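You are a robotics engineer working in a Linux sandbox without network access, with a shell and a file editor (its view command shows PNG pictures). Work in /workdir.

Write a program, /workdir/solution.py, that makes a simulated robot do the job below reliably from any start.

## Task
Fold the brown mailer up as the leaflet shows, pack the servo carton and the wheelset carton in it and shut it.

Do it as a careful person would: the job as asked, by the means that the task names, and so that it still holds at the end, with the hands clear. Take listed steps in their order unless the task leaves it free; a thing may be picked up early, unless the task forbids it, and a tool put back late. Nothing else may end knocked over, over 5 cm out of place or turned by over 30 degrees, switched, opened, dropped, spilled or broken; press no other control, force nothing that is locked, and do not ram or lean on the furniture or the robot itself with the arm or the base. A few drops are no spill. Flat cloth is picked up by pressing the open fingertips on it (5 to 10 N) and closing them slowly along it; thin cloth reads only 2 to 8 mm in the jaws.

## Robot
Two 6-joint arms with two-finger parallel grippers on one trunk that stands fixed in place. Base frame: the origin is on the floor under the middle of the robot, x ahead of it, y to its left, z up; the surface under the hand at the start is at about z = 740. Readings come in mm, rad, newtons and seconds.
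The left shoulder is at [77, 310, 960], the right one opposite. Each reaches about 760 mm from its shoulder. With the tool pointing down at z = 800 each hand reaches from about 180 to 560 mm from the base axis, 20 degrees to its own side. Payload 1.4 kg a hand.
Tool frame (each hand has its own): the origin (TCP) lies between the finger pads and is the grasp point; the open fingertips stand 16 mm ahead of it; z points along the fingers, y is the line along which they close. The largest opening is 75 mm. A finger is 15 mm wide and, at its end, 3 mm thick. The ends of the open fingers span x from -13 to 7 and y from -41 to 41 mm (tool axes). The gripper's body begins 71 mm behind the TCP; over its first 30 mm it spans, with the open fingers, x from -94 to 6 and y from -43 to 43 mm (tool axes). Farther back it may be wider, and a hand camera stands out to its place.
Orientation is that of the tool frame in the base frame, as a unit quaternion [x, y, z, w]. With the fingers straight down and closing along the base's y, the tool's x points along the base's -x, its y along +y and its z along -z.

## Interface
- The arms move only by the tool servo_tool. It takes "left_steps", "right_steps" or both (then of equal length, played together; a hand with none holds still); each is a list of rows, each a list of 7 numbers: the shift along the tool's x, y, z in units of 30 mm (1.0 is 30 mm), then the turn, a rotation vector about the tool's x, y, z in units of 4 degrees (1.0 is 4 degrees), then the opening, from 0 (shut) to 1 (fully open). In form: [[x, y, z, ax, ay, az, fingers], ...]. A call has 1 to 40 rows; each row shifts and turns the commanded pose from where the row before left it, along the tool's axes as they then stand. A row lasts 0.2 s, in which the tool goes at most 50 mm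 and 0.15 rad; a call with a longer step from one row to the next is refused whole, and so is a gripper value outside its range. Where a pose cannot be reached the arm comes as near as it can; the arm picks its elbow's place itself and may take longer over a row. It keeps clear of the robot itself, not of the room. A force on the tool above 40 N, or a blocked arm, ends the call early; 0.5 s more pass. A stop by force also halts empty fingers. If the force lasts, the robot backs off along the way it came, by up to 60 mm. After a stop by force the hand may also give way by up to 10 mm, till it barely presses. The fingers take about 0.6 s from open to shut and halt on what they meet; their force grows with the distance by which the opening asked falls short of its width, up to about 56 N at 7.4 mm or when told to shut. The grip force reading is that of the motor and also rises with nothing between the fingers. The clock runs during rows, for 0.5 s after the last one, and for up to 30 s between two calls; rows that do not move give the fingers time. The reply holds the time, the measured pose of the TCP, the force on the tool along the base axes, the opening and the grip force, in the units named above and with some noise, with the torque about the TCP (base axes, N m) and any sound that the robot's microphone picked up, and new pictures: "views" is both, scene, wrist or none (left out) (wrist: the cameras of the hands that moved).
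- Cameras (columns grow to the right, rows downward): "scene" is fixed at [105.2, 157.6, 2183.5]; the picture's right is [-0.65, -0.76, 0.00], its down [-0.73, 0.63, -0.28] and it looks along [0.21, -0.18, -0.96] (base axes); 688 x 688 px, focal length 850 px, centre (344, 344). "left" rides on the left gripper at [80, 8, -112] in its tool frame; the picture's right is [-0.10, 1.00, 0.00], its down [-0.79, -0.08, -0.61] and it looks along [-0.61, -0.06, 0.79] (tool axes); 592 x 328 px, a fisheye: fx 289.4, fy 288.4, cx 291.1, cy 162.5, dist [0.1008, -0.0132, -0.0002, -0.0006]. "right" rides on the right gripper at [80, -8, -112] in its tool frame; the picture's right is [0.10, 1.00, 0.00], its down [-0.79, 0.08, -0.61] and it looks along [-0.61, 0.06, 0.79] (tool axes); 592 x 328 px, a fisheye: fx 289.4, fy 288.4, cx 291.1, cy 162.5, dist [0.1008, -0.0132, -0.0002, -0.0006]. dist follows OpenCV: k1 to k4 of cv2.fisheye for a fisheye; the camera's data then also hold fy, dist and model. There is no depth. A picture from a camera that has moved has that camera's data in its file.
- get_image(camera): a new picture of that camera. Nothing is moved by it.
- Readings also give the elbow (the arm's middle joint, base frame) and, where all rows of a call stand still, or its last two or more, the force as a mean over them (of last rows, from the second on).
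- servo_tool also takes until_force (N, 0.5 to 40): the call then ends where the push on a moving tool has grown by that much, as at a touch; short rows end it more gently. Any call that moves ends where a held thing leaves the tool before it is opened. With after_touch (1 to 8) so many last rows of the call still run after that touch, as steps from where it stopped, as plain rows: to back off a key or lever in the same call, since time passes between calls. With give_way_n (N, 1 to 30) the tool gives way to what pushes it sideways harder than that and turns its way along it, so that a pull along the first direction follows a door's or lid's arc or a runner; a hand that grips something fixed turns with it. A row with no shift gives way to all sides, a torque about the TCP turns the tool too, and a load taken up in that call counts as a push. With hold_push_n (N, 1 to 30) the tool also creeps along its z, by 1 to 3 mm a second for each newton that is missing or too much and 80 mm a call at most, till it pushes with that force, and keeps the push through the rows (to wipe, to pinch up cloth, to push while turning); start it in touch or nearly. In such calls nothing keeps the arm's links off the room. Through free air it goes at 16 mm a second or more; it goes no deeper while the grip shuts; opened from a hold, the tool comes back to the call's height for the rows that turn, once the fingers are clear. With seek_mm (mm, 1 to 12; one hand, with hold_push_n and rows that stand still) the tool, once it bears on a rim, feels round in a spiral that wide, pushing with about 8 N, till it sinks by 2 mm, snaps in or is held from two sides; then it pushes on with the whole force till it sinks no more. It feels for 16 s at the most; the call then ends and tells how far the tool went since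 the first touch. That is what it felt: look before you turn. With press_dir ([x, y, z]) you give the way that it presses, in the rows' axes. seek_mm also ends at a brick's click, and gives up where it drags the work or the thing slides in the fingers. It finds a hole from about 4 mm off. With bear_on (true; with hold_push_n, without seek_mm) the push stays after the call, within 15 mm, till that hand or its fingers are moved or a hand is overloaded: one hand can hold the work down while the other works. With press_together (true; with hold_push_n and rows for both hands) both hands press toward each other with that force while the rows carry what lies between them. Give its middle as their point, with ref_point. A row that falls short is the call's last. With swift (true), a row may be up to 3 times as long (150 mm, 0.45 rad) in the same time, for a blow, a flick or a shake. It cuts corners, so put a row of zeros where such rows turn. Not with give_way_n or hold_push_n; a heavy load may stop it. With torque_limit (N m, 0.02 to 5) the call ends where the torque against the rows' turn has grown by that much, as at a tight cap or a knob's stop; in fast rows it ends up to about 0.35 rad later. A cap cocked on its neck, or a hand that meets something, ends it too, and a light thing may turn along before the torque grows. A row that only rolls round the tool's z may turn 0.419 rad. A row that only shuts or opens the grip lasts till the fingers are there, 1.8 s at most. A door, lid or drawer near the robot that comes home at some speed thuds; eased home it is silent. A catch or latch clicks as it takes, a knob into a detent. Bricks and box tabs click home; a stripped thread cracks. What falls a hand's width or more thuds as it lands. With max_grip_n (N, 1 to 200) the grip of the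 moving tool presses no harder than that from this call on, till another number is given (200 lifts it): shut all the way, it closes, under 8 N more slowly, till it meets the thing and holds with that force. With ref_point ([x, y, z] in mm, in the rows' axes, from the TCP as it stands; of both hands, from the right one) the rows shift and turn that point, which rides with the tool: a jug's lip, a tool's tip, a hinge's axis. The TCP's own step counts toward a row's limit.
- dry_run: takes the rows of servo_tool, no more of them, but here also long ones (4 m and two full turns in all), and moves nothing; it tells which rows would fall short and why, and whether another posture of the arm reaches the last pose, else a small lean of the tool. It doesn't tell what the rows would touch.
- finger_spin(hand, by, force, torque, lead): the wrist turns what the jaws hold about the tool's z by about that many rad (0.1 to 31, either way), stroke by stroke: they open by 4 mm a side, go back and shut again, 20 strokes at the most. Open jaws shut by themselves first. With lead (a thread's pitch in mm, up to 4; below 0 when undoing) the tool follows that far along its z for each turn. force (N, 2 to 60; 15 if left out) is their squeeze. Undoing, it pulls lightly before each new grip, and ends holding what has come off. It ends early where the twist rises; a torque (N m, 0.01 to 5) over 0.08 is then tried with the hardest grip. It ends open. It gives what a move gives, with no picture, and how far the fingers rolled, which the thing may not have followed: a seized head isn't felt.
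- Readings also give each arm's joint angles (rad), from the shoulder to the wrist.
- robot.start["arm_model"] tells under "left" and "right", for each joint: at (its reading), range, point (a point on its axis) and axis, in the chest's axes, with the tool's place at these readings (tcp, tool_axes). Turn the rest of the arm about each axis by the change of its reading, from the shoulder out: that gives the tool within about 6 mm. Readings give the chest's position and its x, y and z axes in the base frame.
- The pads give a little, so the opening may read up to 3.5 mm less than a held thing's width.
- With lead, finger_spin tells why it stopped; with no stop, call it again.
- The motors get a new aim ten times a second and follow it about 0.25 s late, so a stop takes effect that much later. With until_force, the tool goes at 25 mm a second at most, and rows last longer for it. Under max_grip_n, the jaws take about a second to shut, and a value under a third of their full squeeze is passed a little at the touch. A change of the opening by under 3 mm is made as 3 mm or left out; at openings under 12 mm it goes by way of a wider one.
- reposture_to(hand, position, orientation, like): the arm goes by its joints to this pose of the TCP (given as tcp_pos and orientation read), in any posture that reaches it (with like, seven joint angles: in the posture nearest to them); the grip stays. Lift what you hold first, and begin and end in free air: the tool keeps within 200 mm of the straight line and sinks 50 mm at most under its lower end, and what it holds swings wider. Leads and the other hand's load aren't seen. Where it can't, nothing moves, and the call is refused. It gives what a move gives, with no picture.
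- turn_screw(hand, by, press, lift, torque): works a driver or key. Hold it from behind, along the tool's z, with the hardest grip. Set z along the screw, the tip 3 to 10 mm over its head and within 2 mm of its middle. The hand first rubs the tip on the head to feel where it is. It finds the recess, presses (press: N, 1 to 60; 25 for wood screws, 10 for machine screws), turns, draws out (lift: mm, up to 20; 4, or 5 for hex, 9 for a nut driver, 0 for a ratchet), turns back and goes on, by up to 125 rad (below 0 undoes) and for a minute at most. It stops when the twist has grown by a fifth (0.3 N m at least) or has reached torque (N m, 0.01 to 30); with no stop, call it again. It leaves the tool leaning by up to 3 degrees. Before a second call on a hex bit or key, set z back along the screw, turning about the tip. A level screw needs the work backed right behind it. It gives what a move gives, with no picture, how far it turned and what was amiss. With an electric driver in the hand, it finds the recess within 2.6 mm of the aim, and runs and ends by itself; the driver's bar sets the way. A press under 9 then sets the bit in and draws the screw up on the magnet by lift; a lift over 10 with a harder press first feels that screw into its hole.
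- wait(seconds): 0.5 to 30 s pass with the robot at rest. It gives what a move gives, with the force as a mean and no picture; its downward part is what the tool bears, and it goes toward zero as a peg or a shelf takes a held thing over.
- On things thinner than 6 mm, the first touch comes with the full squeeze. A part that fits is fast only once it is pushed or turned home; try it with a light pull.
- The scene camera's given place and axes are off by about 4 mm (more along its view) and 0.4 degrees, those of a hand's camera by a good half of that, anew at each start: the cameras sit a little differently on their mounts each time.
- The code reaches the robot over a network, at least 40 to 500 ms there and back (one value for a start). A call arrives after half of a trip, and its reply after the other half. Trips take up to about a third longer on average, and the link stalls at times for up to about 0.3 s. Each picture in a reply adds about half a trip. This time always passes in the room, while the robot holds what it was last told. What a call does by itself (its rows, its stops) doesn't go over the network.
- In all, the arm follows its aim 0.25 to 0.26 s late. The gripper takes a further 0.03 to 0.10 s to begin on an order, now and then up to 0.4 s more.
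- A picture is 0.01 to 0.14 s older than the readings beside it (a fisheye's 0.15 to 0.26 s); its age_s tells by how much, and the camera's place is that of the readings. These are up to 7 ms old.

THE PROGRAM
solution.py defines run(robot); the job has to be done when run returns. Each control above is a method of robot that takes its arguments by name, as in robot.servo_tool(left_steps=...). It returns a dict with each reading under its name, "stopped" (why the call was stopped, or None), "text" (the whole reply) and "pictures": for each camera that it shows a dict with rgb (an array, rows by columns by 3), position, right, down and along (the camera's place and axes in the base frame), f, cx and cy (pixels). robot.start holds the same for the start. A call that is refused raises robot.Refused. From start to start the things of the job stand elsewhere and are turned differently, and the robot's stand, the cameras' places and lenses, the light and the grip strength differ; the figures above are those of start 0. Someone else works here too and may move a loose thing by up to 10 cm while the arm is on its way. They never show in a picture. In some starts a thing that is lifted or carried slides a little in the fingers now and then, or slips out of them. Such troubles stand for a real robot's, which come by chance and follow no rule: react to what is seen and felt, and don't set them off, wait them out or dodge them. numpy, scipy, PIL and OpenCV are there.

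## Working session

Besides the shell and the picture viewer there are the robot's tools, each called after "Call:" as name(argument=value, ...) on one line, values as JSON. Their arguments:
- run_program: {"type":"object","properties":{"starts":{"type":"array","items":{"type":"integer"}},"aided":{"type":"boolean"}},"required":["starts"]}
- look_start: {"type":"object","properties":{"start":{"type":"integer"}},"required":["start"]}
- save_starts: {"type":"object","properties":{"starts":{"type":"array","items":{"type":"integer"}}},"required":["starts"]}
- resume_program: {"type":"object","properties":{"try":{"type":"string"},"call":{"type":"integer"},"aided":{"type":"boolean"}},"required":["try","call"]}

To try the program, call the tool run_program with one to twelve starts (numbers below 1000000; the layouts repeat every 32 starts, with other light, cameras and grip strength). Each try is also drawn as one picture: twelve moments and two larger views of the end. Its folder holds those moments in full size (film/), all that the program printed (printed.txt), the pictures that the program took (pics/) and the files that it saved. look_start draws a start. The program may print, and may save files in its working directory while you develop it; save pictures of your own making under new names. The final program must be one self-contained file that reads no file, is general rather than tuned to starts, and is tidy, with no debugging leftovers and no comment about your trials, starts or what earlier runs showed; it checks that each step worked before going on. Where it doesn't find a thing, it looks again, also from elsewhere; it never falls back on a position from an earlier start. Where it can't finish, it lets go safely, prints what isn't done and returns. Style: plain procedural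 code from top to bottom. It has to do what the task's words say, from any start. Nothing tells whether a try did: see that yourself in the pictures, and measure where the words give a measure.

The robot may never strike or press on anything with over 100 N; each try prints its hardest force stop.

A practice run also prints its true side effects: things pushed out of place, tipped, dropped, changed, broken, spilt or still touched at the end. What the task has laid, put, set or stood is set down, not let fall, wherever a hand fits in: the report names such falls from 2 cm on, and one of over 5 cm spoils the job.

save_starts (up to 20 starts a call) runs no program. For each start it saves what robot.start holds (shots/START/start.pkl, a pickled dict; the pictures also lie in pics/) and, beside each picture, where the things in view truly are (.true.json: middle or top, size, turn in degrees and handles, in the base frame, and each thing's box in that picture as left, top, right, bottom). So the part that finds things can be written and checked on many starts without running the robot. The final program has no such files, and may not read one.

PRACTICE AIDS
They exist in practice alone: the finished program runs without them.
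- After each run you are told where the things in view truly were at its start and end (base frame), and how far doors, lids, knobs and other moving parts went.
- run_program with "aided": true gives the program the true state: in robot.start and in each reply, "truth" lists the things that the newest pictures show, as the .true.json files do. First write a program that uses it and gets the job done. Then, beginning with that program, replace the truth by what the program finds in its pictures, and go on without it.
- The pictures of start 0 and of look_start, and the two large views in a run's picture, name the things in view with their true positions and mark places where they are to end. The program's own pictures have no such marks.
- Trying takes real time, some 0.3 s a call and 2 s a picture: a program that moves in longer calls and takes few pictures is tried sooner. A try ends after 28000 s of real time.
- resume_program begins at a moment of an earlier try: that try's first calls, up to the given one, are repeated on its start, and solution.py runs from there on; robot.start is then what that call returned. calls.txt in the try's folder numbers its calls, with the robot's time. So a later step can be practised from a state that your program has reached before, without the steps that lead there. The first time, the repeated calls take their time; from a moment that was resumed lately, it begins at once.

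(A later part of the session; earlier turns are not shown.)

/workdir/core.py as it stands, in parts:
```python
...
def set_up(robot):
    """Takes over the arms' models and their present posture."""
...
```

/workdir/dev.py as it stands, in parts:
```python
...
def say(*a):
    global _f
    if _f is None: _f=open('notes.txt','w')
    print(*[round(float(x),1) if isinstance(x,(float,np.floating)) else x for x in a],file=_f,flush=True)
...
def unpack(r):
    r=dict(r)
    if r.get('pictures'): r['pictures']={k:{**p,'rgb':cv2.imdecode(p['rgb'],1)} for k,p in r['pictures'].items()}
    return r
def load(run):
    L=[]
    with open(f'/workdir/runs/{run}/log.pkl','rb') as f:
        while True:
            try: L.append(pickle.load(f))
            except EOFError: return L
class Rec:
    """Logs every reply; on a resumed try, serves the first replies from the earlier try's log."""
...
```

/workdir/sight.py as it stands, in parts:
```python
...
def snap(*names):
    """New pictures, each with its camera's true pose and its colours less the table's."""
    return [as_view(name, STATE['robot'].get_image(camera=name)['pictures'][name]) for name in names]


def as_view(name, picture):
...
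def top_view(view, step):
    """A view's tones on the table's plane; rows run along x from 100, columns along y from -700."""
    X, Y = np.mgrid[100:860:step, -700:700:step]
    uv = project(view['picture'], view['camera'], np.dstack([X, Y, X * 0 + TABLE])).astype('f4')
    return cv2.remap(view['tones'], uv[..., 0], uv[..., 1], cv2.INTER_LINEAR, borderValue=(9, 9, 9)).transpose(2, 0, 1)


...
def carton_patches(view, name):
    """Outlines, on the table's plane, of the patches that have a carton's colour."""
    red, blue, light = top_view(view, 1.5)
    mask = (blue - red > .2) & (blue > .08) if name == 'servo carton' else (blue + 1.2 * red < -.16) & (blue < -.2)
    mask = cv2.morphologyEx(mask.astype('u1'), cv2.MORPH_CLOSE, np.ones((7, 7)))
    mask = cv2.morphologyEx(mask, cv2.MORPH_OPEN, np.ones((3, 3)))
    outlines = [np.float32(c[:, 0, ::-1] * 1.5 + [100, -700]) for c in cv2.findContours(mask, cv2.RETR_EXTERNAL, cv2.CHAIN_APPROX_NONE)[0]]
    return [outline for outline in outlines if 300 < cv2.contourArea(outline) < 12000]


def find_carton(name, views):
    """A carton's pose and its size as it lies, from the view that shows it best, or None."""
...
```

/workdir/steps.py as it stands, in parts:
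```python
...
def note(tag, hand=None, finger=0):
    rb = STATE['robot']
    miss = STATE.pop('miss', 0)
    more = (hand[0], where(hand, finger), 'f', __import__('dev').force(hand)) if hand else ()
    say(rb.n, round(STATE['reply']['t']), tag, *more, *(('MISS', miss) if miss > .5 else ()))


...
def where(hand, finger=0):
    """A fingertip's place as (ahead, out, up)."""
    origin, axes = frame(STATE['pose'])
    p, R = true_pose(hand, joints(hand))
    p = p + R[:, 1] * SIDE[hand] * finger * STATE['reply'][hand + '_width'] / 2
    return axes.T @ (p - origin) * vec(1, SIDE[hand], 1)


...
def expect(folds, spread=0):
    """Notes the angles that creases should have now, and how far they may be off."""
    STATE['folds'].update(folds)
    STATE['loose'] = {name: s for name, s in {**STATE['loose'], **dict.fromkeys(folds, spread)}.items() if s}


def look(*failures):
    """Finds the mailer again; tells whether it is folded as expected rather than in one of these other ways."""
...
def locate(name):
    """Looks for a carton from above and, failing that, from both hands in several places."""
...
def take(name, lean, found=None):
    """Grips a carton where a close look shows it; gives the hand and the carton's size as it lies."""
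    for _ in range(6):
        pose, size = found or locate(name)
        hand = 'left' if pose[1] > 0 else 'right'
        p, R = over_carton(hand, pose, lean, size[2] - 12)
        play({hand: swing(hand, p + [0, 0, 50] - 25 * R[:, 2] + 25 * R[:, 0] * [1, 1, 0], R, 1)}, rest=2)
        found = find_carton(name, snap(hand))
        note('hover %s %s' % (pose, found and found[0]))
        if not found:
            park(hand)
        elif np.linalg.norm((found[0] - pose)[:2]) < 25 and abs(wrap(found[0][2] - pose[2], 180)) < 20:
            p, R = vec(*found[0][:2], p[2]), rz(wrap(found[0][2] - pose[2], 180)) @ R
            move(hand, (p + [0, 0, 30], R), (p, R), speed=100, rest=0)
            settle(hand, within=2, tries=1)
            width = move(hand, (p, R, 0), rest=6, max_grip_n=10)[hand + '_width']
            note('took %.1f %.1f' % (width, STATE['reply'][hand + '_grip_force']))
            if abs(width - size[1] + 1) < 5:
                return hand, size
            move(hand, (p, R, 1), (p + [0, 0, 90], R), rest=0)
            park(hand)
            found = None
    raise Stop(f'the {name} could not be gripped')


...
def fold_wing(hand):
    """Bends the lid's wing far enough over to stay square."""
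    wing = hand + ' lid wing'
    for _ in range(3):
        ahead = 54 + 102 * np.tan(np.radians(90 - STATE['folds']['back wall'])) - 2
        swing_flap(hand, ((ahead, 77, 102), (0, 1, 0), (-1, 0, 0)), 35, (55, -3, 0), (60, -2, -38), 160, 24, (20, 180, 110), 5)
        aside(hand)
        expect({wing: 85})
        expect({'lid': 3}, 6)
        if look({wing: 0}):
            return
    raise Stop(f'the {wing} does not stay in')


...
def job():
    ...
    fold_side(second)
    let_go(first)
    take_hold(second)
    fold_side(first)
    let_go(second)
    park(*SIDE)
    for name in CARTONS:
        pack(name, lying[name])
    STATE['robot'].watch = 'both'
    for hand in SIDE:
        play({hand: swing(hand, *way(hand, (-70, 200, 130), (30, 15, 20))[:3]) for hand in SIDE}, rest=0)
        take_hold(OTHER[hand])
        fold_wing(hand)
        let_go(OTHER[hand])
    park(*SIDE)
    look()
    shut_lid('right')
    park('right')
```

```bash
cd /workdir && cat off.py mock.py col.py nt.sh sheet.py plan.py; ls runs | tail -20; nproc
```

```text
import os,sys,mock,core,dev,selfc,numpy as np
os.makedirs('/tmp/off',exist_ok=True); os.chdir('/tmp/off')
import plan,traceback
where=lambda:'>'.join(f'{f.name}:{f.lineno}' for f in traceback.extract_stack() if f.filename.endswith(('steps.py','solution.py')) and f.name not in ('run','job'))
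goals={}; seq={}; orig=core.rows_for
def rows_for(hand,path):
    out=[]; seq[hand]=[]; goals[hand]=[e[:2] for e in path]
    for e in path: out+=orig(hand,[e]); seq[hand].append((core.ARM[hand]['aim'],e[1]))
    return out
core.rows_for=rows_for
servo=mock.Mock.servo_tool
def servo_tool(s,**k):
    if seq:
        n=max(map(len,seq.values())); get=lambda h,i:seq[h][i] if h in seq else (core.ARM[h]['aim'],core.ARM[h]['grip'])
        g=min((*selfc.gap(*get('left',i),*get('right',i)),i) for i in range(n))
        if g[0]<15: dev.say(s.n+1,'GAP',where(),g[0],g[1],f'row {g[2]}/{n}')
        for h in seq:
            B=np.array([selfc.balls(h,*a) for a in seq[h]]); x=(B[...,0]-selfc.RAD)[(np.abs(B[...,1])<170)&(B[...,2]<1000)]
            if len(x) and x.min()<165: dev.say(s.n+1,'BODY',h,x.min())
        hits={}; o,A=core.frame(core.STATE.get('pose',s.p)); placed=core.fold_up(core.STATE.get('folds',{}))
        Rs=np.array([placed[n][0] for n in plan.NAMES]); ts=np.array([placed[n][1] for n in plan.NAMES])
        for h in seq:
            for i,(q,g) in enumerate(goals[h]):
                p,R=core.true_pose(h,q); L=plan.shape(h,round(g,1)); B=selfc.balls(h,q,g); kk=selfc.FR>0
                P=(np.vstack([L@R.T+p,B[kk]])-o)@A; rad=np.r_[np.zeros(len(L)),selfc.RAD[kk]+6]; back=np.r_[-L[:,2],np.full(kk.sum(),300)]
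                X=np.einsum('pnj,pjk->pnk',P[None]-ts[:,None],Rs); ij=np.clip(X[...,:2]+350.5,0,699).astype(int)
                D=np.hypot(plan.MAPS[np.arange(len(Rs))[:,None],ij[...,0],ij[...,1]],np.maximum(np.abs(X[...,2]-1.5)-1.5,0))-rad
                D=np.vstack([D,P[:,2]-rad])
                for part,m,lim in (('fin',(back>30)&(back<86),2),('body',(back>=86)&(back<300),7),('arm',back==300,12)):
                    for j in np.nonzero(D[:,m].min(1)<lim)[0]:
                        key=f'{h[0]}.{part}:{(plan.AB+["T"])[j]}'; hits[key]=min(hits.get(key,(99,0)),(round(D[j,m].min()),i))
        if hits: dev.say(s.n+1,'HIT',where(),' '.join(f'{a}{b[0]}@{b[1]}/{n}' for a,b in hits.items()))
        seq.clear()
    return servo(s,**k)
mock.Mock.servo_tool=servo_tool
import steps,solution
a=sys.argv[1].split(',') if len(sys.argv)>1 else [385]
m=mock.Mock(10,[float(x) for x in a]+[0]*(3-len(a)))
steps.survey=lambda:core.STATE.update(pose=m.p)
steps.look=lambda *a:True
steps.is_packed=lambda n:True
def take(name,lean,found=None):
    h='left' if name[0]=='s' else 'right'; size=steps.CARTONS[name]; pose=found[0] if found else core.vec(480,300*core.SIDE[h],40)
    core.play({h:core.swing(h,*steps.over_carton(h,pose,lean,85),1)}); core.move(h,(*steps.over_carton(h,pose,lean,8),size[1]/75)); return h,size
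steps.take=take
drag=steps.drag
steps.drag=lambda t:(drag(t),core.STATE.update(pose=m.p))
solution.run(m)
print(''.join(l for l in open('notes.txt') if any(w in l for w in ('MISS','GAP','BODY','HIT','STOP')) or len(sys.argv)>2)); print('t',m.t)
import pickle,numpy as np,core,dev
from core import *
class Mock:
    """Kinematic stand-in: the joints are where the goals are."""
    class Refused(Exception): pass
    def __init__(s,start=10,pose=(385,0,0)):
        s.start=pickle.load(open(f'/workdir/shots/{start}/start.pkl','rb')); s.n=0; s.p=np.array(pose,float); s.t=0; s.truth={}
    def reply(s):
        r=dict(s.start); s.n+=1; r['stopped']=None; r['text']='heard: click'; r['t']=s.t
        for h in SIDE:
            q=np.zeros(7); q[JOINTS]=ARM[h]['goal']; r[h+'_joint angles']=q; r[h+'_width']=max(75*ARM[h]['grip'],{30:3,10:10,8:10,35:10}.get(getattr(s,'g',0),0))
        return r
    def servo_tool(s,**k): s.g=k.get('max_grip_n',0); s.t+=.2*max(len(v) for n,v in k.items() if 'steps' in n)+.8; return s.reply()
    def wait(s,**k): s.t+=k['seconds']; return s.reply()
    def get_image(s,**k): return {'pictures':s.reply()['pictures']}
    def angles(s): return ''
    def pose(s): return STATE.get('pose',s.p)
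"""Offline clearance between the grippers, the table and the card."""
from core import *
import steps, selfc
def cloud(hand,grip):
    parts={}
    for f,nm in ((1,'outer'),(-1,'inner')):
        P=[]
        for z in np.r_[16:-71:-3.]:
            back=np.interp(z,[-71,-55,-35,16],[-90,-90,-50,-4]); th=np.interp(z,[-71,-60,-27,-7,16],[25,25,13,6.5,2])
            for x in np.linspace(back,8,max(3,int((8-back)/6))):
                for y in (0,th): P.append((x,f*SIDE[hand]*(37.5*grip+y),z))
        P=np.array(P); parts[nm+'-tip']=P[P[:,2]>0]; parts[nm]=P[P[:,2]<=0]
    box=lambda a,b:np.stack(np.meshgrid(*[np.linspace(l,h,int((h-l)/8)+2) for l,h in zip(a,b)]),-1).reshape(-1,3)
    parts['body']=np.vstack([box((-96,-46,-118),(6,46,-71)),box((-80,-32,-150),(-8,32,-118))])
    parts['cam']=np.vstack([box((64,-15,-142),(106,30,-96)),box((0,-5,-146),(70,15,-130))])*[1,SIDE[hand],1]
    return parts
def world(hand,w):
    o,A=frame(STATE['pose']); p,R,g=w[:3]
    return {k:((P-TIP)@R.T+p-o)@A for k,P in cloud(hand,g).items()}
def dist(P,name,placed,rad=0):
    R,t=placed[name]; Q=(P-t)@R; poly=PANELS[name][3]
    a=poly[None]; b=np.roll(poly,-1,0)[None]; q=Q[:,None,:2]
    s=np.clip(((q-a)*(b-a)).sum(-1)/((b-a)**2).sum(-1),0,1); d=np.linalg.norm(q-a-s[...,None]*(b-a),axis=-1).min(1)
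    cross=((a[...,1]>q[...,1])!=(b[...,1]>q[...,1]))&(q[...,0]<a[...,0]+(q[...,1]-a[...,1])*(b-a)[...,0]/((b-a)[...,1]+1e-9))
    d[cross.sum(1)%2==1]=0
    return np.hypot(d,np.maximum(np.abs(Q[:,2]-1.5)-1.5,0)).__sub__(rad).min()
def ab(n): return ''.join(w[0] for w in n.split()).upper() if ' ' in n else n
def check(ws,folds,lim=8,tag=''):
    placed=fold_up(folds); out=[]; Q={}; W={h:world(h,w) for h,w in ws.items()}
    for h,parts in W.items():
        q,m=solve_joints(h,*ws[h][:2]); o=[]
        if m>.5: o.append(f'MISS{m:.0f}')
        for k,P in parts.items():
            near=[f'{ab(n)}{d:.0f}' for n in PANELS if (d:=dist(P,n,placed))<lim]
            if P[:,2].min()<lim: near.append(f'T{P[:,2].min():.0f}')
            if near: o.append(k+':'+','.join(near))
        B=selfc.balls(h,q,ws[h][2]); Q[h]=q; oo,A=frame(STATE['pose']); k=selfc.FR>0
        near=[f'{ab(n)}{d:.0f}' for n in PANELS if (d:=dist((B[k]-oo)@A,n,placed,selfc.RAD[k]))<lim+10]
        if near: o.append('arm:'+','.join(near))
        x=(B[:,0]-selfc.RAD)[(np.abs(B[:,1])<170)&(B[:,2]<1000)]
        if len(x) and x.min()<170: o.append(f'BODY{x.min():.0f}')
        out.append(h[0]+str(np.degrees(q).round().astype(int).tolist())+' '+' '.join(o))
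    if len(W)==2:
        out.append('gap%.0f %s'%selfc.gap(Q['left'],ws['left'][2],Q['right'],ws['right'][2]))
    print(tag,' | '.join(out))
def draw(scenes,name='v/a.png',size=400):
    rows=[]
    for ws,folds in scenes:
        placed=fold_up(folds); ims=[]
        for V in (np.array([[0,-1,0],[-1,0,0],[0,0,1.]]),np.array([[0,-1,0],[0,0,-1],[-1,0,0.]]),np.array([[1,0,0],[0,0,-1],[0,-1,0.]])):
            im=np.full((size*3//4,size,3),255,'u1'); s=size/520; c=np.array([size/2,size*(.45 if V[1,0] else .7)])
            f=lambda P:np.int32((P@V.T)[:,:2]*s+c)
            for h,w in ws.items():
                for k,P in world(h,w).items(): cv2.polylines(im,[cv2.convexHull(f(P))],1,(200,0,0) if h=='left' else (0,0,200),1)
            for n,(R,t) in placed.items():
                cv2.polylines(im,[f(np.c_[PANELS[n][3],np.full(len(PANELS[n][3]),1.5)]@R.T+t)],1,(0,120,0),1)
            ims.append(im)
        rows.append(np.hstack(ims))
    cv2.imwrite(name,np.vstack(rows))
def start(X=380):
    import mock
    set_up(mock.Mock()); STATE['pose']=vec(X,0,0)
def F(**k):
    names={ab(n):n for n in PANELS}; out={}
    for a,v in k.items():
        for b in ([a] if a in names else ['L'+a,'R'+a]): out[names[b]]=v
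    return out
def inside(Q,poly):
    a=poly[None]; b=np.roll(poly,-1,0)[None]; q=Q[:,None,:2]
    return (((a[...,1]>q[...,1])!=(b[...,1]>q[...,1]))&(q[...,0]<a[...,0]+(q[...,1]-a[...,1])*(b-a)[...,0]/((b-a)[...,1]+1e-9))).sum(1)%2==1
def pen(hand,w,folds,names):
    """How far the hand reaches through each panel from its outer face."""
    P=np.vstack(list(world(hand,w).values())); placed=fold_up(folds); out={}
    for n in PANELS:
        if ab(n) in names:
            R,t=placed[n]; Q=(P-t)@R; m=inside(Q,PANELS[n][3])&(Q[:,2]<70)
            out[ab(n)]=round(float(Q[m,2].max())) if m.any() else None
    out['T']=round(float(P[:,2].min()))
    q,m=solve_joints(hand,*w[:2]); out['q']=np.degrees(q).round().astype(int).tolist()+([f'MISS{m:.0f}'] if m>.5 else [])
    return out
#!/bin/bash
# nt.sh run-prefix from-call
for d in runs/$1*; do echo "== $d"; awk -v f=${2:-0} '{n=($1=="!!"||$1==">>")?($1=="!!"?$3:$2):$1; if(n+0>0) last=n+0; if(last>=f) print}' $d/notes.txt | sed 's/  */ /g; s/\[ /[/g; s/ \]/]/g' | cut -c1-200; done
import sys,dev,cv2,numpy as np,core
# usage: sheet.py run first last [cams] [cols]
run=sys.argv[1];a=int(sys.argv[2]);b=int(sys.argv[3]);cams=sys.argv[4] if len(sys.argv)>4 else 'slr';cols=int(sys.argv[5]) if len(sys.argv)>5 else 4
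pick=[int(x) for x in sys.argv[6].split(',')] if len(sys.argv)>6 else None
L=dev.load(run);T=[]
W=1600//cols;H=W*3//4 if 's' in cams else W*328//592
for n,(name,kw,r) in enumerate(L):
    if not a<=n<=b or (pick and n not in pick): continue
    for k,p in dev.unpack(r).get('pictures',{}).items():
        if k[0] not in cams: continue
        im=p['rgb'][...,::-1].copy()
        if k=='scene':
            c=core.project(p,core.camera_of(p),np.array([400,0,780.]));c2=core.project(p,core.camera_of(p),np.array([500,0,780.]))
            s=W/np.linalg.norm(c2-c)/5.6; ang=np.degrees(np.arctan2(*(c2-c)[::-1]))+90
            M=cv2.getRotationMatrix2D(tuple(c),ang,s);M[:,2]+=np.array([W/2,H*.58])-c
            im=cv2.warpAffine(im,M,(W,H),flags=cv2.INTER_CUBIC)
        else:
            im=cv2.resize(im,(W,W*328//592),interpolation=cv2.INTER_AREA if W<592 else cv2.INTER_CUBIC); im=np.vstack([im,np.zeros((H-len(im),W,3),'u1')])
        im=np.uint8(255*(im/255.)**.8)
        cv2.putText(im,f'{n}{k[0]}',(3,18),0,.6,(0,0,255),2);T.append(im)
T+=[T[0]*0]*(-len(T)%cols)
cv2.imwrite('v/a.png',np.vstack([np.hstack(T[i:i+cols]) for i in range(0,len(T),cols)]))
"""Offline search for attitudes with good clearances."""
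from col import *
from steps import way,on_arc
NAMES=list(PANELS); AB=[ab(n) for n in NAMES]
MAPS=[]
for n in NAMES:
    m=np.ones((700,700),'u1'); cv2.fillPoly(m,[np.int32(np.round(PANELS[n][3][:,::-1]+350))],0); MAPS.append(cv2.distanceTransform(m,cv2.DIST_L2,5))
MAPS=np.array(MAPS)
_c={}
def shape(hand,g):
    k=hand,round(g,2)
    if k not in _c:
        P=np.vstack(list(cloud(hand,g).values())); _,i=np.unique(np.round(P/np.where(P[:,2:]>-30,3,11)),axis=0,return_index=True); _c[k]=P[i]-TIP
    return _c[k]
def cost(ws,folds,touch={},want=8,near=22,boxes=()):
    """touch: for each hand, the panels (or T) that its fingertips may touch; name! lets the whole finger touch."""
    o,A=frame(STATE['pose']); placed=fold_up(folds); Rs=np.array([placed[n][0] for n in NAMES]); ts=np.array([placed[n][1] for n in NAMES]); c=0; Q={}
    for h,w in ws.items():
        q,m=solve_joints(h,*w[:2],rounds=25); c+=min(m,60)*3; lim=ARM[h]['limits']
        c+=np.maximum(0,np.radians(9)-np.minimum(q-lim[:,0],lim[:,1]-q)).sum()*100+max(0,.6-q[2])*60+max(0,.3-np.sin(q[4]))*60
        if len(w)>3:
            p,R,axes,points=nominal_pose(h,q,True); q2=q+np.cross(axes,p+R@TIP-points)@w[3]/1000/STIFFNESS
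        else: q2=q
        Q[h]=q2; L=shape(h,w[2]); B=selfc.balls(h,q,w[2]); k=selfc.FR>0
        P=(np.vstack([L@w[1].T+w[0],B[k]])-o)@A; rad=np.r_[np.zeros(len(L)),selfc.RAD[k]+6]; back=np.r_[-L[:,2],np.full(k.sum(),200)]
        X=np.einsum('pnj,pjk->pnk',P[None]-ts[:,None],Rs); ij=np.clip(X[...,:2]+350.5,0,699).astype(int)
        D=np.hypot(MAPS[np.arange(len(NAMES))[:,None],ij[...,0],ij[...,1]],np.maximum(np.abs(X[...,2]-1.5)-1.5,0))-rad
        D=np.vstack([D,P[:,2]-rad]); W=np.full(D.shape,float(want))
        for t in touch.get(h,'').split():
            i=(AB+['T']).index(t.strip('!')); W[i]=np.where(back<(80 if '!' in t else near),-99,np.minimum(want,(back-near)*.25+1))
        v=np.maximum(W-D,0); c+=(v.max(1)+.25*np.sqrt(v.sum(1))).sum()*2
        x=(B[:,0]-selfc.RAD)[(np.abs(B[:,1])<180)&(B[:,2]<1020)]
        if len(x): c+=max(0,175-x.min())
    if len(ws)==2: c+=max(0,25-selfc.gap(Q['left'],ws['left'][2],Q['right'],ws['right'][2])[0])*1.5
    return c
def search(scenes,x0,sig,keep=.02,gens=30,pop=24,seed=0,show=True,**kw):
    """scenes(x) sets STATE['pose'] and yields (ways, folds, touch)."""
    rng=np.random.default_rng(seed); x0=np.array(x0,float); sig=np.array(sig,float)
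    def f(x):
        c=keep*10*(((x-x0)/(sig+1e-9))**2).sum()
        for ws,folds,touch in scenes(x): c+=cost(ws,folds,touch,**kw)
        return c
    m=x0.copy(); s=sig.copy(); best=(f(m),m)
    for g in range(gens):
        X=m+s*rng.standard_normal((pop,len(m))); C=np.array([f(x) for x in X]); i=np.argsort(C)[:pop//4]
        if C[i[0]]<best[0]: best=C[i[0]],X[i[0]]
        s=.7*s+.3*np.sqrt(((X[i]-m)**2).mean(0))*1.05; m=X[i].mean(0)
    x=best[1].round(); print('best',round(best[0],1),x.astype(int).tolist())
    if show:
        for ws,folds,touch in scenes(x): check(ws,folds,6,'%.0f'%cost(ws,folds,touch,**kw))
    return x
027_start2
028_start15
028_start2
029_start15
030_start15
031_start15
032_start15
033_start15
034_start15
035_start15
036_start15
037_start15
038_start15
039_start15
040_start15
040_start2
041_start15
041_start2
042_start15
042_start2
2
```

```bash
cd /workdir && cat runs/042_start15/notes.txt | cut -c1-220 | sed -n 1,260p
```

```text
15 look [460.8 -40.1 -12.4] err [-5.2  7.9 -0.4] wrong 33 []  | 
cal [463.7 -48.7 -12.3] 314.0 [0.8, 4.3, 1.9, 3.0, 1.8, 2.0, 6.0, 2.3, 6.1, 2.1, 2.3]
18 71 hover [494.4 254.9 -20.4] [490.3 256.1 -20.5] MISS 21.0
21 78 took 43.4 6.1
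25 83 put 43.4 l [-160.   423.4    8.6] f [ 1.3  0.6 -3. ]
31 92 hover [ 535.8 -375.    -8.5] [ 531.6 -374.8   -8.4]
34 99 took 37.4 8.0
38 104 put 37.4 r [  8.2 356.6   5.6] f [ 0.6  0.1 -0.4]
42 look [464.  -48.2 -12.3] err [-2.  -0.2 -0.3] wrong 34 []  | 
44 look [463.7 -48.2 -12.3] err [-2.3 -0.2 -0.3] wrong 7 []  | 
52 look [411.2  13.4 -45.9] err [-2.8  0.4  0.1] wrong 0 []  | 
58 look [404.8  26.4 -68.3] err [-2.2  0.4 -0.3] wrong 0 []  | 
65 look [398.2  35.2 -74.6] err [-2.8  0.2  0.4] wrong 78 []  | 
70 150 hold r [ 82.5 -23.7  -0.2] f [ -0.1   0.3 -13.7]
71 look [398.   35.  -74.6] err [-3.   0.   0.4] wrong 174 []  | 
74 156 edge l [-117.8   23.9   -3.2] f [ 8.1  0.4 -5.7]
75 158 peel 28 polar 28 166 l [-93.   30.7  73.7] f [ 6.8 -0.6 -1.7]
76 159 peel 43 polar 42 167 l [-70.1  30.9 108.2] f [ 6.5 -0.6 -1.4]
79 164 before l [-140.1   25.8    7.3] f [ 0.8  0.5 -0.2]
80 166 under l [-108.6   24.7    7.8] f [ 1.   0.7 -0.3]
85 173 hold r [  1.8 -25.1   0.7] f [  0.3   0.3 -13. ]
86 176 push polar 140 45 l [-19.5  26.1  30.3] f [ 3.4 -0.1 -7.5]
89 look [402.6  32.4 -76.5] err [-2.4  0.4  0.5] wrong 13 [960, 217] bw=8 fw=81 | BW=8.1 FW=80.4
93 196 hold l [-25.3 194.1  -2.1] f [ -0.3  -0.2 -12.8]
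97 look [402.6  32.4 -76.5] err [-2.4  0.4  0.5] wrong 30 [] bw=8 fw=81 | BW=8.1 FW=80.4
100 204 before r [298.7 -31.6   9.5] f [0.9 0.6 1.4]
101 206 under r [251.4 -31.    8.2] f [-0.6  0.  -0.5]
102 212 push polar 147 155 r [-75.2 -31.   87. ] f [-0.6 -0.3 -2. ]
108 look [402.4  32.7 -76.5] err [-2.6 -0.3  0.5] wrong 14 [666, 157] bw=78 fw=80 | BW=79.9 FW=80.4 lid=6.0
114 241 pinched 2.9 l [-61.7  -0.6  46.1] f [0.2 0.2 1.1]
119 look [413.8  48.  -22.8] err [-3.2  0.   0.2] wrong 0 [] bw=77 | FW=80.5
126 264 pinched 2.9 r [-59.1  24.4  46.1] f [-0.5  1.   1.8]
130 look [416.5   0.   -0.1] err [-1.5  0.  -0.1] wrong 0 [] bw=76 | BW=75.0 FW=90.3 lid=5.1
134 280 flap polar 139 33 l [-32.4  60.3  20. ] f [-0.  -2.9 -2. ]
138 290 flap polar 131 30 l [37.2 65.5 23.8] f [ 1.3 -2.  -0.4]
141 297 nudged l [ 42.  117.5 120.9] f [-0.7  0.5  0.7]
145 look [415.    0.2   0.2] err [-3.  -0.8  0.2] wrong 0 [453] bw=81 | BW=80.0 FW=90.7 LBE=74.1 LFE=80.9 lid=5.1
150 look [412.5   0.1   0.5] err [-4.5  0.1 -0.5] wrong 0 [] bw=80 | LBE=74.1 LFE=80.9
157 322 pinched 2.7 l [-58.7  50.   46. ] f [ 0.  -0.4 -0.1]
159 look [417.   -2.1   0.5] err [-3.  -0.1  0.5] wrong 0 [] bw=79 | BW=78.4 FW=89.1 LBE=74.1 LFE=80.9 lid=5.1
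162 332 flap polar 145 35 r [-33.9  56.4  19.1] f [-0.5 -0.3 -0. ]
166 343 flap polar 133 33 r [34.1 62.1 24.7] f [ 0.8 -0.2  0.4]
169 349 nudged r [ 38.4 115.9 122.2] f [-0.2  0.8  0.6]
173 look [415.2  -2.4  -0.6] err [-2.8 -0.4  0.4] wrong 0 [220] bw=81 | BW=80.4 FW=89.4 LBE=74.1 LFE=80.9 lid=6.0 RFE=82.6
177 361 edge r [ -4.  230.1  -1.8] f [ 0.4 -7.  -6.5]
178 363 peel 28 polar 32 116 r [  4.1 186.7  59. ] f [-0.2 -1.9 -0.6]
179 ~ RIW=5 RWT=10
181 369 before r [ -0.8 240.4   5.7] f [0.1 1.  1.2]
182 ~ RIW=7 RWT=12
182 370 under r [ -2.8 202.6   3.9] f [-0.1 -0.2  0. ]
183 ~ RFE=88 BW=76 ROW=73 RIW=13 RWT=22 RBE=84
183 374 up polar 88 106 r [ -2.6  92.4 107.6] f [-0.1 -0.4 -0.7]
184 ~ RFE=90 ROW=90 RIW=96 RWT=57 RBE=93
184 379 rolled r [ 8.9 83.3 32.8] f [ 1.1 -2.1 -3.4]
185 ~ RIW=111 RWT=53 RBE=89
185 382 squeezed 8: 23.3 gf 5.5 r [22.1 73.3 19.3] f [ 5.1  0.3 -5.7]
186 ~ RIW=113
187 ~ FW=83 BW=78
189 ~ BW=79 RIW=122 RWT=55
190 look [430.5   3.1  -0.2] err [-2.5  0.1 -0.2] wrong 12 [] bw=80 | BW=78.9 FW=83.0 LFE=80.8 lid=5.5 RBE=90.0 RFE=89.9 RIW=122.0 ROW=90.4 RWT=55.0
192 ~ RIW=120 RWT=59 L=11 LLW=13
192 395 nudged l [ 43.4 117.5 119.8] f [-0.7  0.8  1.4]
193 ~ BW=80 L=13 LLW=22
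193 398 squeezed 35: 9.0 gf 32.7 r [26.7 79.6 15.9] f [ 2.6 -0.  -4.1]
194 ~ RIW=119 L=7 LLW=12
194 400 slid r [30.  80.8 18.5] f [ 2.6 -0.5 -3.1]
195 ~ RWT=60 L=9 LLW=15
196 ~ BW=81 RIW=115 RWT=64
196 405 palm 8 w 12.2 lean 49.9 F 18 r [32.3 80.  21.8] f [ 0.8  0.2 -5.3]
197 407 palm 14 w 12.2 lean 50.3 F 22 r [31.9 79.3 21.8] f [ 1.1  0.5 -9.6]
200 ~ BW=86 L=6 LLW=9
202 look [439.8  12.5   1.1] err [-2.2  1.5  0.1] wrong 91 [] bw=87 | BW=85.7 FW=82.1 LFE=80.7 lid=6.1 RBE=89.7 RFE=89.7 RIW=115.0 ROW=90.2 RWT=64.9
209 426 pinched 2.9 l [-60.8  50.7  45.5] f [ 0.6 -1.6 -2.4]
210 ~ FW=87
211 look [440.9   8.4   0.4] err [-3.1  0.4  0.4] wrong 70 [] bw=87 | BW=85.6 FW=87.4 LBE=73.9 LFE=80.7 RBE=89.7 RFE=89.7 RIW=116.3 ROW=90.2 RWT=63.5
212 431 squeezed 35: 8.5 gf 34.4 r [31.1 82.  19.7] f [ 2.9 -0.7 -5.4]
213 ~ BW=84 RIW=113 RWT=61
213 432 slid r [32.7 79.7 19.5] f [-0.5  0.4  1. ]
214 ~ RIW=116 RWT=63
215 ~ FW=91 RIW=113 RWT=67
215 437 palm 8 w 8.8 lean 49.5 F 21 r [30.  82.2 22. ] f [ 3.6 -0.7 -8. ]
216 ~ RIW=110 RWT=70
216 439 palm 14 w 8.8 lean 49.6 F 25 r [29.2 82.4 20.7] f [  3.   -0.2 -11.1]
217 ~ RIW=108 RWT=72
217 441 palm 20 w 8.8 lean 48.8 F 28 r [24.8 84.4 14.2] f [  3.    0.3 -14.5]
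218 ~ RIW=100 RWT=80
   >> 218 ['heard: click, click']
218 443 palm 26 w 9.0 lean 48.5 F 33 r [23.8 85.3 11.4] f [  2.7   0.6 -17.5]
220 ~ FW=90 BW=88
223 look [447.7  13.4   1.4] err [-2.3  0.4  0.4] wrong 47 [11953, 148] bw=90 | BW=87.7 FW=89.8 LBE=73.9 LFE=80.7 LLW=8.9 lid=5.9 RFE=89.5 RIW=99.5 RWT=79.8
228 look [445.7  12.6   1.4] err [-2.3  0.6  0.4] wrong 107 [] bw=89 | LBE=73.9 LFE=80.7 LLW=8.9 RBE=89.5 RFE=89.5 RIW=99.5 ROW=89.6 RWT=79.8
235 469 pinched 2.7 r [-53.5  48.9  48.8] f [ 0.1 -0.2 -0.5]
241 look [421.9   1.   -0.4] err [-3.1 -0.   0.6] wrong 86 [] bw=89 | BW=87.9 FW=89.8 LFE=80.7 LLW=8.9 lid=5.6 RBE=89.5 RFE=89.5 RIW=99.5 ROW=89.6 RWT=79.8
245 482 edge l [ -4.8 234.9  -3.2] f [ 0.4 -7.8 -7.2]
246 484 peel 28 polar 32 118 l [  0.2 188.3  58.4] f [ 0.2 -2.1 -0.6]
247 ~ LWT=12 LIW=6
249 489 before l [  0.1 242.9   6.6] f [ 0.5 -0.5 -0.1]
250 ~ LWT=14 LIW=7
250 490 under l [ -2.4 204.9   6. ] f [ 0.8 -1.7 -0.9]
251 ~ LFE=85 LOW=46 LWT=31 LIW=15 LBE=83 LLW=12
251 494 up polar 71 103 l [ 13.6 122.   98.6] f [  0.3 -11.7  -3.1]
252 ~ LFE=90 LOW=90 LWT=99 LIW=52 LBE=90 LLW=18
252 499 rolled l [10.4 75.1 33.7] f [ 0.3 -0.7 -1.7]
253 ~ LIW=61
253 502 squeezed 8: 23.3 gf 8.6 l [16.6 65.5 24.2] f [ 6.6  1.3 -5.8]
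254 ~ LOW=89 LWT=98 LIW=63
254 504 squeezed 35: 22.0 gf 31.6 l [17.4 66.4 24.5] f [ 6.4  1.2 -5.7]
255 ~ LWT=97 LIW=65
255 506 slid l [18.2 67.9 25.1] f [ 7.2  0.8 -5.8]
257 ~ LIW=66
257 510 palm 8 w 23.7 lean 49.3 F 17 l [21.3 67.6 18.5] f [  5.6   1.6 -10.2]
258 ~ LWT=96
258 512 palm 14 w 24.1 lean 49.7 F 20 l [21.4 66.8 16.9] f [  5.7   1.9 -14.6]
259 514 palm 20 w 24.6 lean 49.5 F 24 l [19.9 67.  14. ] f [  6.1   2.  -18.6]
260 ~ LIW=67
260 516 palm 26 w 24.6 lean 48.5 F 27 l [15.5 69.8  6.8] f [  5.7   2.5 -21.8]
262 ~ LWT=94 LIW=69
263 ~ LIW=70
265 ~ LWT=93 L=-6
266 look [430.5  -5.6  -3.6] err [-4.5  0.4  0.4] wrong 1225 [] bw=80 | BW=87.8 FW=89.8 LBE=89.4 LFE=89.4 LIW=70.7 LLW=18.3 LOW=89.1 LWT=92.5 lid=-5.8 RBE=89.5 RIW=99.6 RWT=79.7
268 ~ LWT=91 LIW=72 BW=90 RLW=12
268 531 nudged r [ 43.3 119.9 118.3] f [-0.8 -0.4  0.4]
269 ~ LWT=79 LIW=101 LLW=17
269 534 squeezed 35: 9.1 gf 30.9 l [28.3 82.7 16.6] f [-0.5  0.4  0.8]
270 ~ LWT=81 LIW=99 RLW=1
   >> 270 ['heard: click, click']
270 537 slid l [26.  85.9 13.5] f [ 0.5 -0.3  0.7]
271 ~ LWT=82 RLW=10
272 ~ LWT=90 LIW=90 RLW=5
272 541 palm 8 w 9.8 lean 48.8 F 18 l [25.3 85.8 16.8] f [ 4.  -0.7 -8.5]
273 543 palm 14 w 9.8 lean 48.7 F 21 l [24.5 85.8 15.6] f [  3.6  -0.3 -11.5]
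276 ~ L=-3 RLW=2
278 look [432.6  -4.2  -7.6] err [-4.4  1.8 -0.6] wrong 352 [] bw=86 | BW=91.0 FW=89.4 LBE=89.5 LFE=89.5 LIW=89.3 LLW=17.1 LOW=89.6 LWT=91.1 lid=-2.7 RIW=99.6 RWT=79.7
285 563 pinched 2.7 r [-51.4  48.5  49.1] f [-0.1  0.3  0.5]
287 look [434.4  -5.   -7.6] err [-3.6  0.  -0.6] wrong 477 [] bw=86 | BW=90.9 FW=89.5 LBE=89.5 LFE=89.5 LIW=89.3 LOW=89.6 LWT=91.1 RBE=89.5 RFE=89.5 RIW=99.6 ROW=89.7 RWT=79.7
288 ~ FW=88
288 568 squeezed 35: 8.8 gf 30.0 l [23.6 82.9 13.4] f [ 2.1  0.  -2.4]
289 570 slid l [24.9 83.4 12.6] f [0.1 0.3 1.6]
291 ~ FW=91
291 575 palm 8 w 9.5 lean 48.4 F 20 l [23.7 83.1 16.1] f [ 3.   0.1 -6.7]
292 577 palm 14 w 9.4 lean 48.4 F 23 l [23.2 82.9 15.5] f [  2.9   0.3 -10.2]
293 579 palm 20 w 9.4 lean 47.5 F 28 l [18.9 84.9 10. ] f [  2.6   0.6 -13.4]
295 ~ FW=90
297 ~ L=-6
298 look [435.2  -8.8  -8.1] err [-5.8  1.2 -0.1] wrong 1098 [493, 227] bw=83 | BW=90.4 FW=89.5 LFE=89.5 LIW=89.4 LWT=89.9 lid=-6.3 RBE=89.5 RFE=89.5 RIW=99.6 ROW=89.7 RWT=79.7
303 look [436.3 -10.6  -8.1] err [-4.7  0.4 -0.1] wrong 1116 [] bw=83 | LBE=89.5 LFE=89.5 LIW=89.4 LLW=16.4 LOW=89.6 LWT=89.9 RBE=89.5 RFE=89.5 RIW=99.6 ROW=89.7 RWT=79.7
306 604 hover [400. 400.   0.] [395.9 398.6  -0.2]
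309 611 took 43.3 8.6
311 look [436.3 -10.6  -8.1] err [-4.7  0.4 -0.1] wrong 1117 [] bw=83 | FW=89.5 LBE=89.5 LFE=89.5 LIW=89.4 LLW=16.4 LOW=89.6 LWT=89.9 RBE=89.5 RIW=99.6 ROW=89.7 RWT=79.7
315 622 put 43.3 l [ 2.9 27.5 12.2] f [ 0.2 -0.2  0.6]
320 look [436.3 -10.6  -8.1] err [-4.7  0.4 -0.1] wrong 1117 [] bw=83 | LBE=89.5 LFE=89.5 LIW=89.4 LLW=16.4 LOW=89.6 LWT=89.9 RBE=89.5 RIW=99.6 ROW=89.7 RWT=79.7
packed [array([ 2.3, 35.3])]
323 634 hover [ 400. -400.    0.] None
335 646 hover [ 397.4 -399.3   -1.8] None MISS 4.0
347 660 hover [ 397.4 -399.2   -1.7] None MISS 4.0
359 673 hover [ 397.4 -399.3   -1.8] None MISS 4.0
371 687 hover [ 397.7 -399.5   -1.5] None MISS 4.0
383 701 hover [ 397.4 -399.2   -1.7] None MISS 4.0
STOP the wheelset carton could not be gripped
```

```bash
cd /workdir && cat > replay.py <<'E'
"""Replays a logged run offline up to a call: python3 -i replay.py run call"""
import sys,os,dev,core,steps,numpy as np
class Done(Exception): pass
class End:
    start={'t':1}
    class Refused(Exception): pass
    def __getattr__(s,n):
        raise Done()
def replay(run,call,job=None):
    os.makedirs('/tmp/rp',exist_ok=True); os.chdir('/tmp/rp')
    r=dev.Rec(End(),run,call); core.set_up(r)
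    try: (job or steps.job)()
    except Done: pass
    os.chdir('/workdir')
    return r
E
cat > t1.py <<'E'
from replay import *
import pickle,time
t=time.time()
r=replay('042_start15',324)
print(time.time()-t)
from steps import *
print(open('/tmp/rp/notes.txt').read()[-600:])
pickle.dump((ARM,{k:v for k,v in STATE.items() if k!='robot'}),open('/tmp/st324.pkl','wb'))
L=dev.load('042_start15')
for n in range(320,326): print(n,L[n][0],L[n][1].get('camera'))
E
python3 t1.py
```

```text
22.60431957244873
LLW=16.4 LOW=89.6 LWT=89.9 RBE=89.5 RFE=89.5 RIW=99.6 ROW=89.7 RWT=79.7
306 604 hover [400. 400.   0.] [395.9 398.6  -0.2]
309 611 took 43.3 8.6
311 look [436.3 -10.6  -8.1] err [-4.7  0.4 -0.1] wrong 1117 [] bw=83 | FW=89.5 LBE=89.5 LFE=89.5 LIW=89.4 LLW=16.4 LOW=89.6 LWT=89.9 RBE=89.5 RIW=99.6 ROW=89.7 RWT=79.7
315 622 put 43.3 l [ 2.9 27.5 12.2] f [ 0.2 -0.2  0.6]
320 look [436.3 -10.6  -8.1] err [-4.7  0.4 -0.1] wrong 1117 [] bw=83 | LBE=89.5 LFE=89.5 LIW=89.4 LLW=16.4 LOW=89.6 LWT=89.9 RBE=89.5 RIW=99.6 ROW=89.7 RWT=79.7
packed [array([ 2.3, 35.3])]
323 634 hover [ 400. -400.    0.] None

320 get_image scene
321 get_image scene
322 servo_tool None
323 get_image right
324 servo_tool None
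325 get_image scene
```

```bash
cd /workdir && cat > t1.py <<'E'
import pickle,dev,core
from steps import *
A,S=pickle.load(open('/tmp/st324.pkl','rb')); ARM.update(A); STATE.update(S)
L=dev.load('042_start15')
STATE['reply']=dev.unpack(L[322][2])
v=as_view('right',dev.unpack(L[323][2])['pictures']['right'])
print(v['camera'][0])
red,blue,light=top_view(v,1.5)
P=carton_patches(v,'wheelset carton'); print([cv2.contourArea(p) for p in P])
print(find_carton('wheelset carton',[v]),STATE['carton_fit'])
im=np.dstack([np.clip(.5+blue,0,1),np.clip(.5+light/3,0,1),np.clip(.5+red,0,1)])*255
im=np.ascontiguousarray(np.uint8(im))
for p in P: cv2.polylines(im,[np.int32((p-[100,-700])[:,::-1]/1.5)],1,(0,0,255),1)
cv2.imwrite('v/a.png',np.hstack([cv2.resize(im[130:300,120:290],(600,600)),cv2.resize(v['picture']['rgb'][:200,200:400,::-1],(600,600))]))
E
python3 t1.py
```

```text
[ 231.8 -405.9  887.1]
[3805.875]
None 2.5
```

View /workdir/v/a.png

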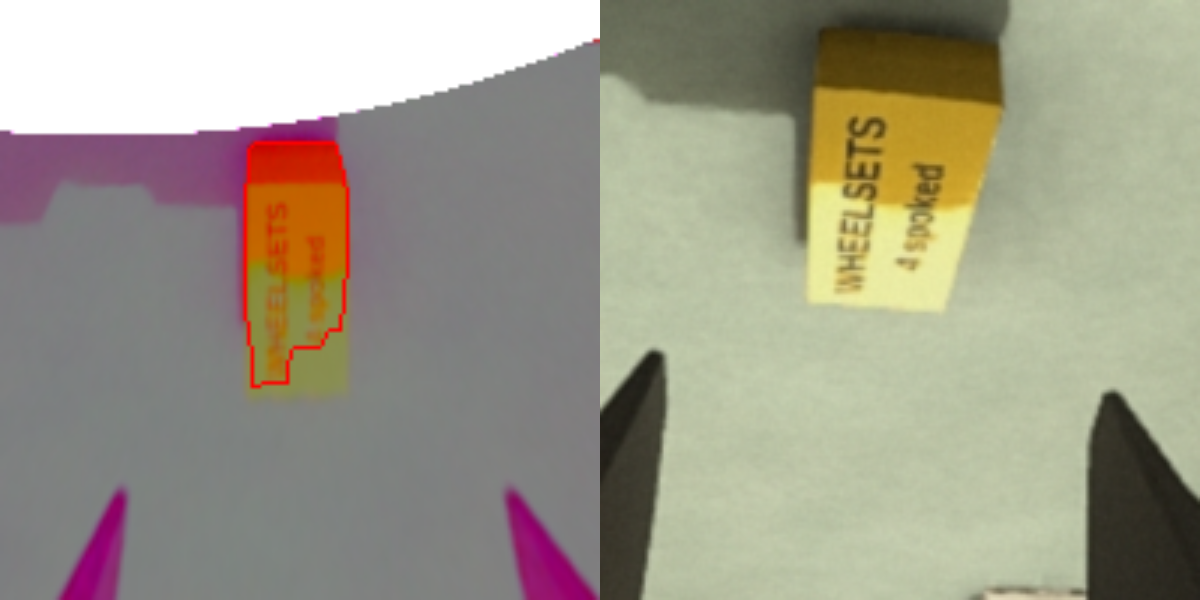

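```bash
cd /workdir && cat >> t1.py <<'E'
np.set_printoptions(precision=2)
for row in range(165,250,6): print(row,red[row,203],blue[row,203],light[row,203], red[row,215],blue[row,215],light[row,215])
print(v['picture']['rgb'][90:104:2,305])
E
python3 t1.py; cat tc.py
```

```text
[ 231.8 -405.9  887.1]
[3805.875]
None 2.5
165 0.022442456 -0.05583346 -0.89583033 0.013954496 -0.03890224 -0.49176723
171 0.29069903 -1.1291392 -1.3466848 0.14130105 -0.4519664 -0.8818052
177 0.29190588 -1.3078854 -1.1274006 0.28050265 -1.2878817 -1.1046014
183 0.25717002 -1.04926 -0.33275786 0.26623774 -1.1106178 -0.3510722
189 0.2645484 -1.1316142 -0.33032328 0.2663935 -1.0982027 -0.31754044
195 0.26860166 -1.1881862 -0.31952545 0.26553804 -1.117433 -0.29503423
201 0.2650634 -1.1849018 -0.2842556 0.26167768 -1.103476 -0.24904379
207 0.22881237 -1.0023378 -0.20359458 0.13855833 -0.6102561 0.00359945
213 0.036988698 -0.29431808 0.14867128 0.04063096 -0.26309937 0.154737
219 0.037534777 -0.22438821 0.16741613 0.036656637 -0.22054663 0.16790178
225 0.03727649 -0.21542278 0.162624 0.039139755 -0.19951804 0.16902469
231 0.039165802 -0.19755246 0.1712369 0.036651276 -0.18378383 0.17159964
237 0.038339324 -0.1975402 0.16984302 0.037610143 -0.17505105 0.17897081
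243 0.0051962645 -0.07072139 0.034890696 0.013950494 -0.021221738 0.046239804
249 0.006997856 0.00036813546 0.05288978 0.0064537525 0.00500077 0.054031298
[[233 229 154]
 [235 235 164]
 [234 235 163]
 [233 235 163]
 [234 235 164]
 [236 237 165]
 [230 232 165]]
import pickle,json,glob,time,dev
from sight import *
import mock
for k in range(32):
    m=mock.Mock(k); set_up(m); out=[]
    f=glob.glob(f'shots/{k}/**/*scene*.true.json',recursive=True)[0]
    J=json.load(open(f)); J={x['name']:x for x in (J if isinstance(J,list) else J.get('things',J))}
    for name in CARTONS:
        for cam in ('scene','left' if name[0]=='s' else 'right'):
            t=time.time(); v=as_view(cam,m.start['pictures'][cam]); r=find_carton(name,[v])
            if r is None: out.append(f'{cam[0]}:None'); continue
            if name not in J: out.append(f'{cam[0]}:?{r[0]}'); continue
            e=r[0]-[*J[name]['centre'][:2],J[name]['yaw']]; e[2]=wrap(e[2],180)
            out.append(f"{cam[0]}:{e.round().astype(int).tolist()} {STATE['carton_fit']:.1f} {STATE['mean']:.1f}{'' if r[1][2]<25 else ' EDGE'}")
    print(k,' | '.join(out))
print(time.time()-t)
```

```bash
cd /workdir && cp steps.py steps042.py && cp sight.py sight042.py && python3 - <<'E'
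s=open('sight.py').read()
old="""    mask = (blue - red > .2) & (blue > .08) if name == 'servo carton' else (blue + 1.2 * red < -.16) & (blue < -.2)
"""
new="""    tint = np.minimum(blue - red, 2.5 * blue) if name == 'servo carton' else np.minimum(-1.25 * blue - 1.5 * red, -blue)
    mask = tint > np.where(light > .08, .1, .2)
"""
assert old in s
open('sight.py','w').write(s.replace(old,new))
E
python3 t1.py | head -3; python3 tc.py
```

```text
[ 231.8 -405.9  887.1]
[4456.125]
(array([ 393. , -396.5,   -0.4]), array([80., 38., 19.])) 1.0878302802238373
0 s:[10, 1, 0] 0.6 0.9 | l:[1, 6, -1] 1.2 2.2 | s:[9, -1, 1] 0.8 0.7 | r:[-18, -11, 2] 0.7 2.9
1 s:None | l:[-16, 3, 4] 0.5 1.6 | s:[-3, -5, -1] 0.7 -0.6 | r:[-6, -16, -4] 0.7 -0.1
2 s:[1, 0, 0] 0.7 1.4 | l:[-8, -2, -4] 1.2 2.3 | s:[1, 4, -1] 0.6 0.8 | r:[-2, -4, 1] 0.6 1.6
3 s:[12, 1, 0] 0.7 0.8 | l:None | s:[11, -1, 1] 0.7 0.4 | r:[-3, 1, -2] 1.6 1.7
4 s:None | l:[-1, -3, 2] 0.7 1.4 | s:[4, 6, 0] 0.9 0.5 | r:[7, -2, -1] 1.3 1.5
5 s:[-8, -1, -1] 0.8 1.4 | l:[1, -10, 1] 0.8 1.9 | s:None | r:None
6 s:[-6, 19, 0] 0.8 0.5 | l:None | s:[-6, 10, 0] 0.7 0.1 | r:[-27, 11, -1] 2.0 3.7
7 s:[14, -13, 0] 0.6 0.8 | l:None | s:None | r:[-17, -1, -2] 0.7 2.7
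8 s:None | l:[7, -25, 3] 0.8 0.3 | s:[-2, 0, -1] 0.6 1.0 | r:[-3, -3, 1] 0.8 1.5
9 s:None | l:[0, -11, 1] 0.8 1.2 | s:[-7, -2, 0] 0.6 0.8 | r:[-28, 2, -4] 0.7 1.4
10 s:None | l:None | s:[11, -9, 1] 1.6 1.4 | r:[0, -12, -2] 0.9 0.7
11 s:None | l:[11, -24, 1] 0.6 2.1 | s:[5, 3, -1] 0.8 0.5 | r:None
12 s:None | l:[15, -19, -3] 0.8 1.5 | s:[-2, 4, -1] 0.9 1.0 | r:[-24, -1, -3] 1.9 3.6
13 s:[-4, -7, 0] 0.5 0.2 | l:[-4, -11, -2] 1.1 3.0 | s:None | r:[31, 24, -2] 2.2 1.2
14 s:[-10, 2, 0] 0.7 0.5 | l:[-12, -14, 0] 0.8 1.5 | s:None | r:[-12, -2, 0] 0.6 1.8
15 s:[-5, 10, 1] 1.2 1.7 | l:None | s:[-5, 6, -1] 0.6 0.2 | r:[-20, 3, 3] 2.5 4.2
16 s:[3, 2, -2] 0.6 -0.1 | l:None | s:[3, -3, -2] 0.9 0.1 | r:[-13, -7, 0] 1.0 2.0
17 s:[9, 8, 0] 0.9 1.1 | l:None | s:[9, 6, 0] 0.8 1.2 | r:None
18 s:None | l:[22, 13, 6] 0.9 1.1 | s:[-3, 3, 1] 1.0 0.6 | r:[0, -8, -4] 2.2 2.0
19 s:None | l:[0, -1, 3] 0.4 0.9 | s:[7, 10, 1] 1.1 0.3 | r:[11, -11, 4] 0.6 -0.1
20 s:[1, -5, -3] 0.7 0.2 | l:None | s:[-6, -8, 0] 0.9 -0.1 | r:None
21 s:None | l:None | s:[-5, -4, 0] 0.8 1.0 | r:None
22 s:None | l:[-9, 0, 4] 1.0 1.6 | s:[-5, 2, 1] 0.9 1.3 | r:None
23 s:[-3, 6, 1] 0.6 0.5 | l:[13, 8, 0] 0.9 1.2 | s:[-1, 6, -2] 0.6 1.2 | r:None
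24 s:None | l:[12, -20, -2] 0.4 0.9 | s:[3, 4, 2] 1.3 1.4 | r:[0, -9, 2] 1.0 1.3
25 s:[-4, -7, 1] 0.7 1.2 | l:[-26, -6, -1] 1.2 3.1 | s:[-4, -5, 1] 0.6 0.5 | r:None
26 s:None | l:[15, -2, -1] 0.7 1.5 | s:[3, 1, 0] 0.7 0.8 | r:[-2, -1, 0] 0.5 1.3
27 s:None | l:[-5, -18, -2] 0.9 2.6 | s:[-1, -3, 1] 1.2 1.1 | r:[4, 15, -3] 0.8 0.8
28 s:None | l:[-8, 5, 0] 0.7 2.2 | s:[-10, -3, -1] 0.8 0.6 | r:None
29 s:None | l:[13, -3, 1] 0.8 1.0 | s:None | r:[-8, 3, -1] 0.7 1.3
30 s:None | l:[-23, -28, 1] 2.4 3.7 | s:[-2, -7, 0] 0.8 0.3 | r:None
31 s:None | l:[12, -6, 2] 0.8 1.3 | s:[-13, -7, 1] 0.8 0.3 | r:[4, 10, -1] 0.9 1.5
0.06694579124450684
```

```bash
cd /workdir && python3 - <<'E'
s=open('steps.py').read()
s=s.replace("""    for _ in range(6):
        pose, size = found or locate(name)""","""    for attempt in range(6):
        pose, size = found or locate(name)""")
s=s.replace("""        found = find_carton(name, snap(hand))
        note('hover""","""        found = find_carton(name, snap(hand)) or attempt % 2 and (pose, size)
        note('hover""")
s=s.replace("""    STATE['robot'].watch = 'both'
    for hand in SIDE:""","""    expect({'back wall': 89}, 2)
    expect({'lid': 0, 'left lid wing': 5, 'right lid wing': 5}, 6)
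    look()
    STATE['robot'].watch = 'both'
    for hand in SIDE:""")
s=s.replace("        expect({'lid': 3}, 6)\n","")
open('steps.py','w').write(s)
E
cat > setrun.sh <<'E'
#!/bin/bash
# setrun.sh [run call] : writes the dev wrapper
if [ -n "$1" ]; then A="robot,'$1',$2"; else A="robot"; fi
cat > /workdir/solution.py <<F
import sys; sys.path.insert(0,'/workdir')
from steps import *
from dev import Rec
def run(robot):
    robot=Rec($A) if hasattr(robot,'dry_run') else robot
    set_up(robot)
    try: job()
    except Stop as e: say('STOP',e)
F
E
chmod +x setrun.sh; ./setrun.sh 042_start15 320; sed -n 316,324p runs/042_start15/calls.txt | cut -c1-150
```

```text
316 623.3 s servo_tool
317 624.9 s servo_tool
318 627.1 s servo_tool
319 629.5 s servo_tool
320 629.6 s get_image
321 630.6 s get_image
322 633.7 s servo_tool
323 633.8 s get_image
324 636.7 s servo_tool
```

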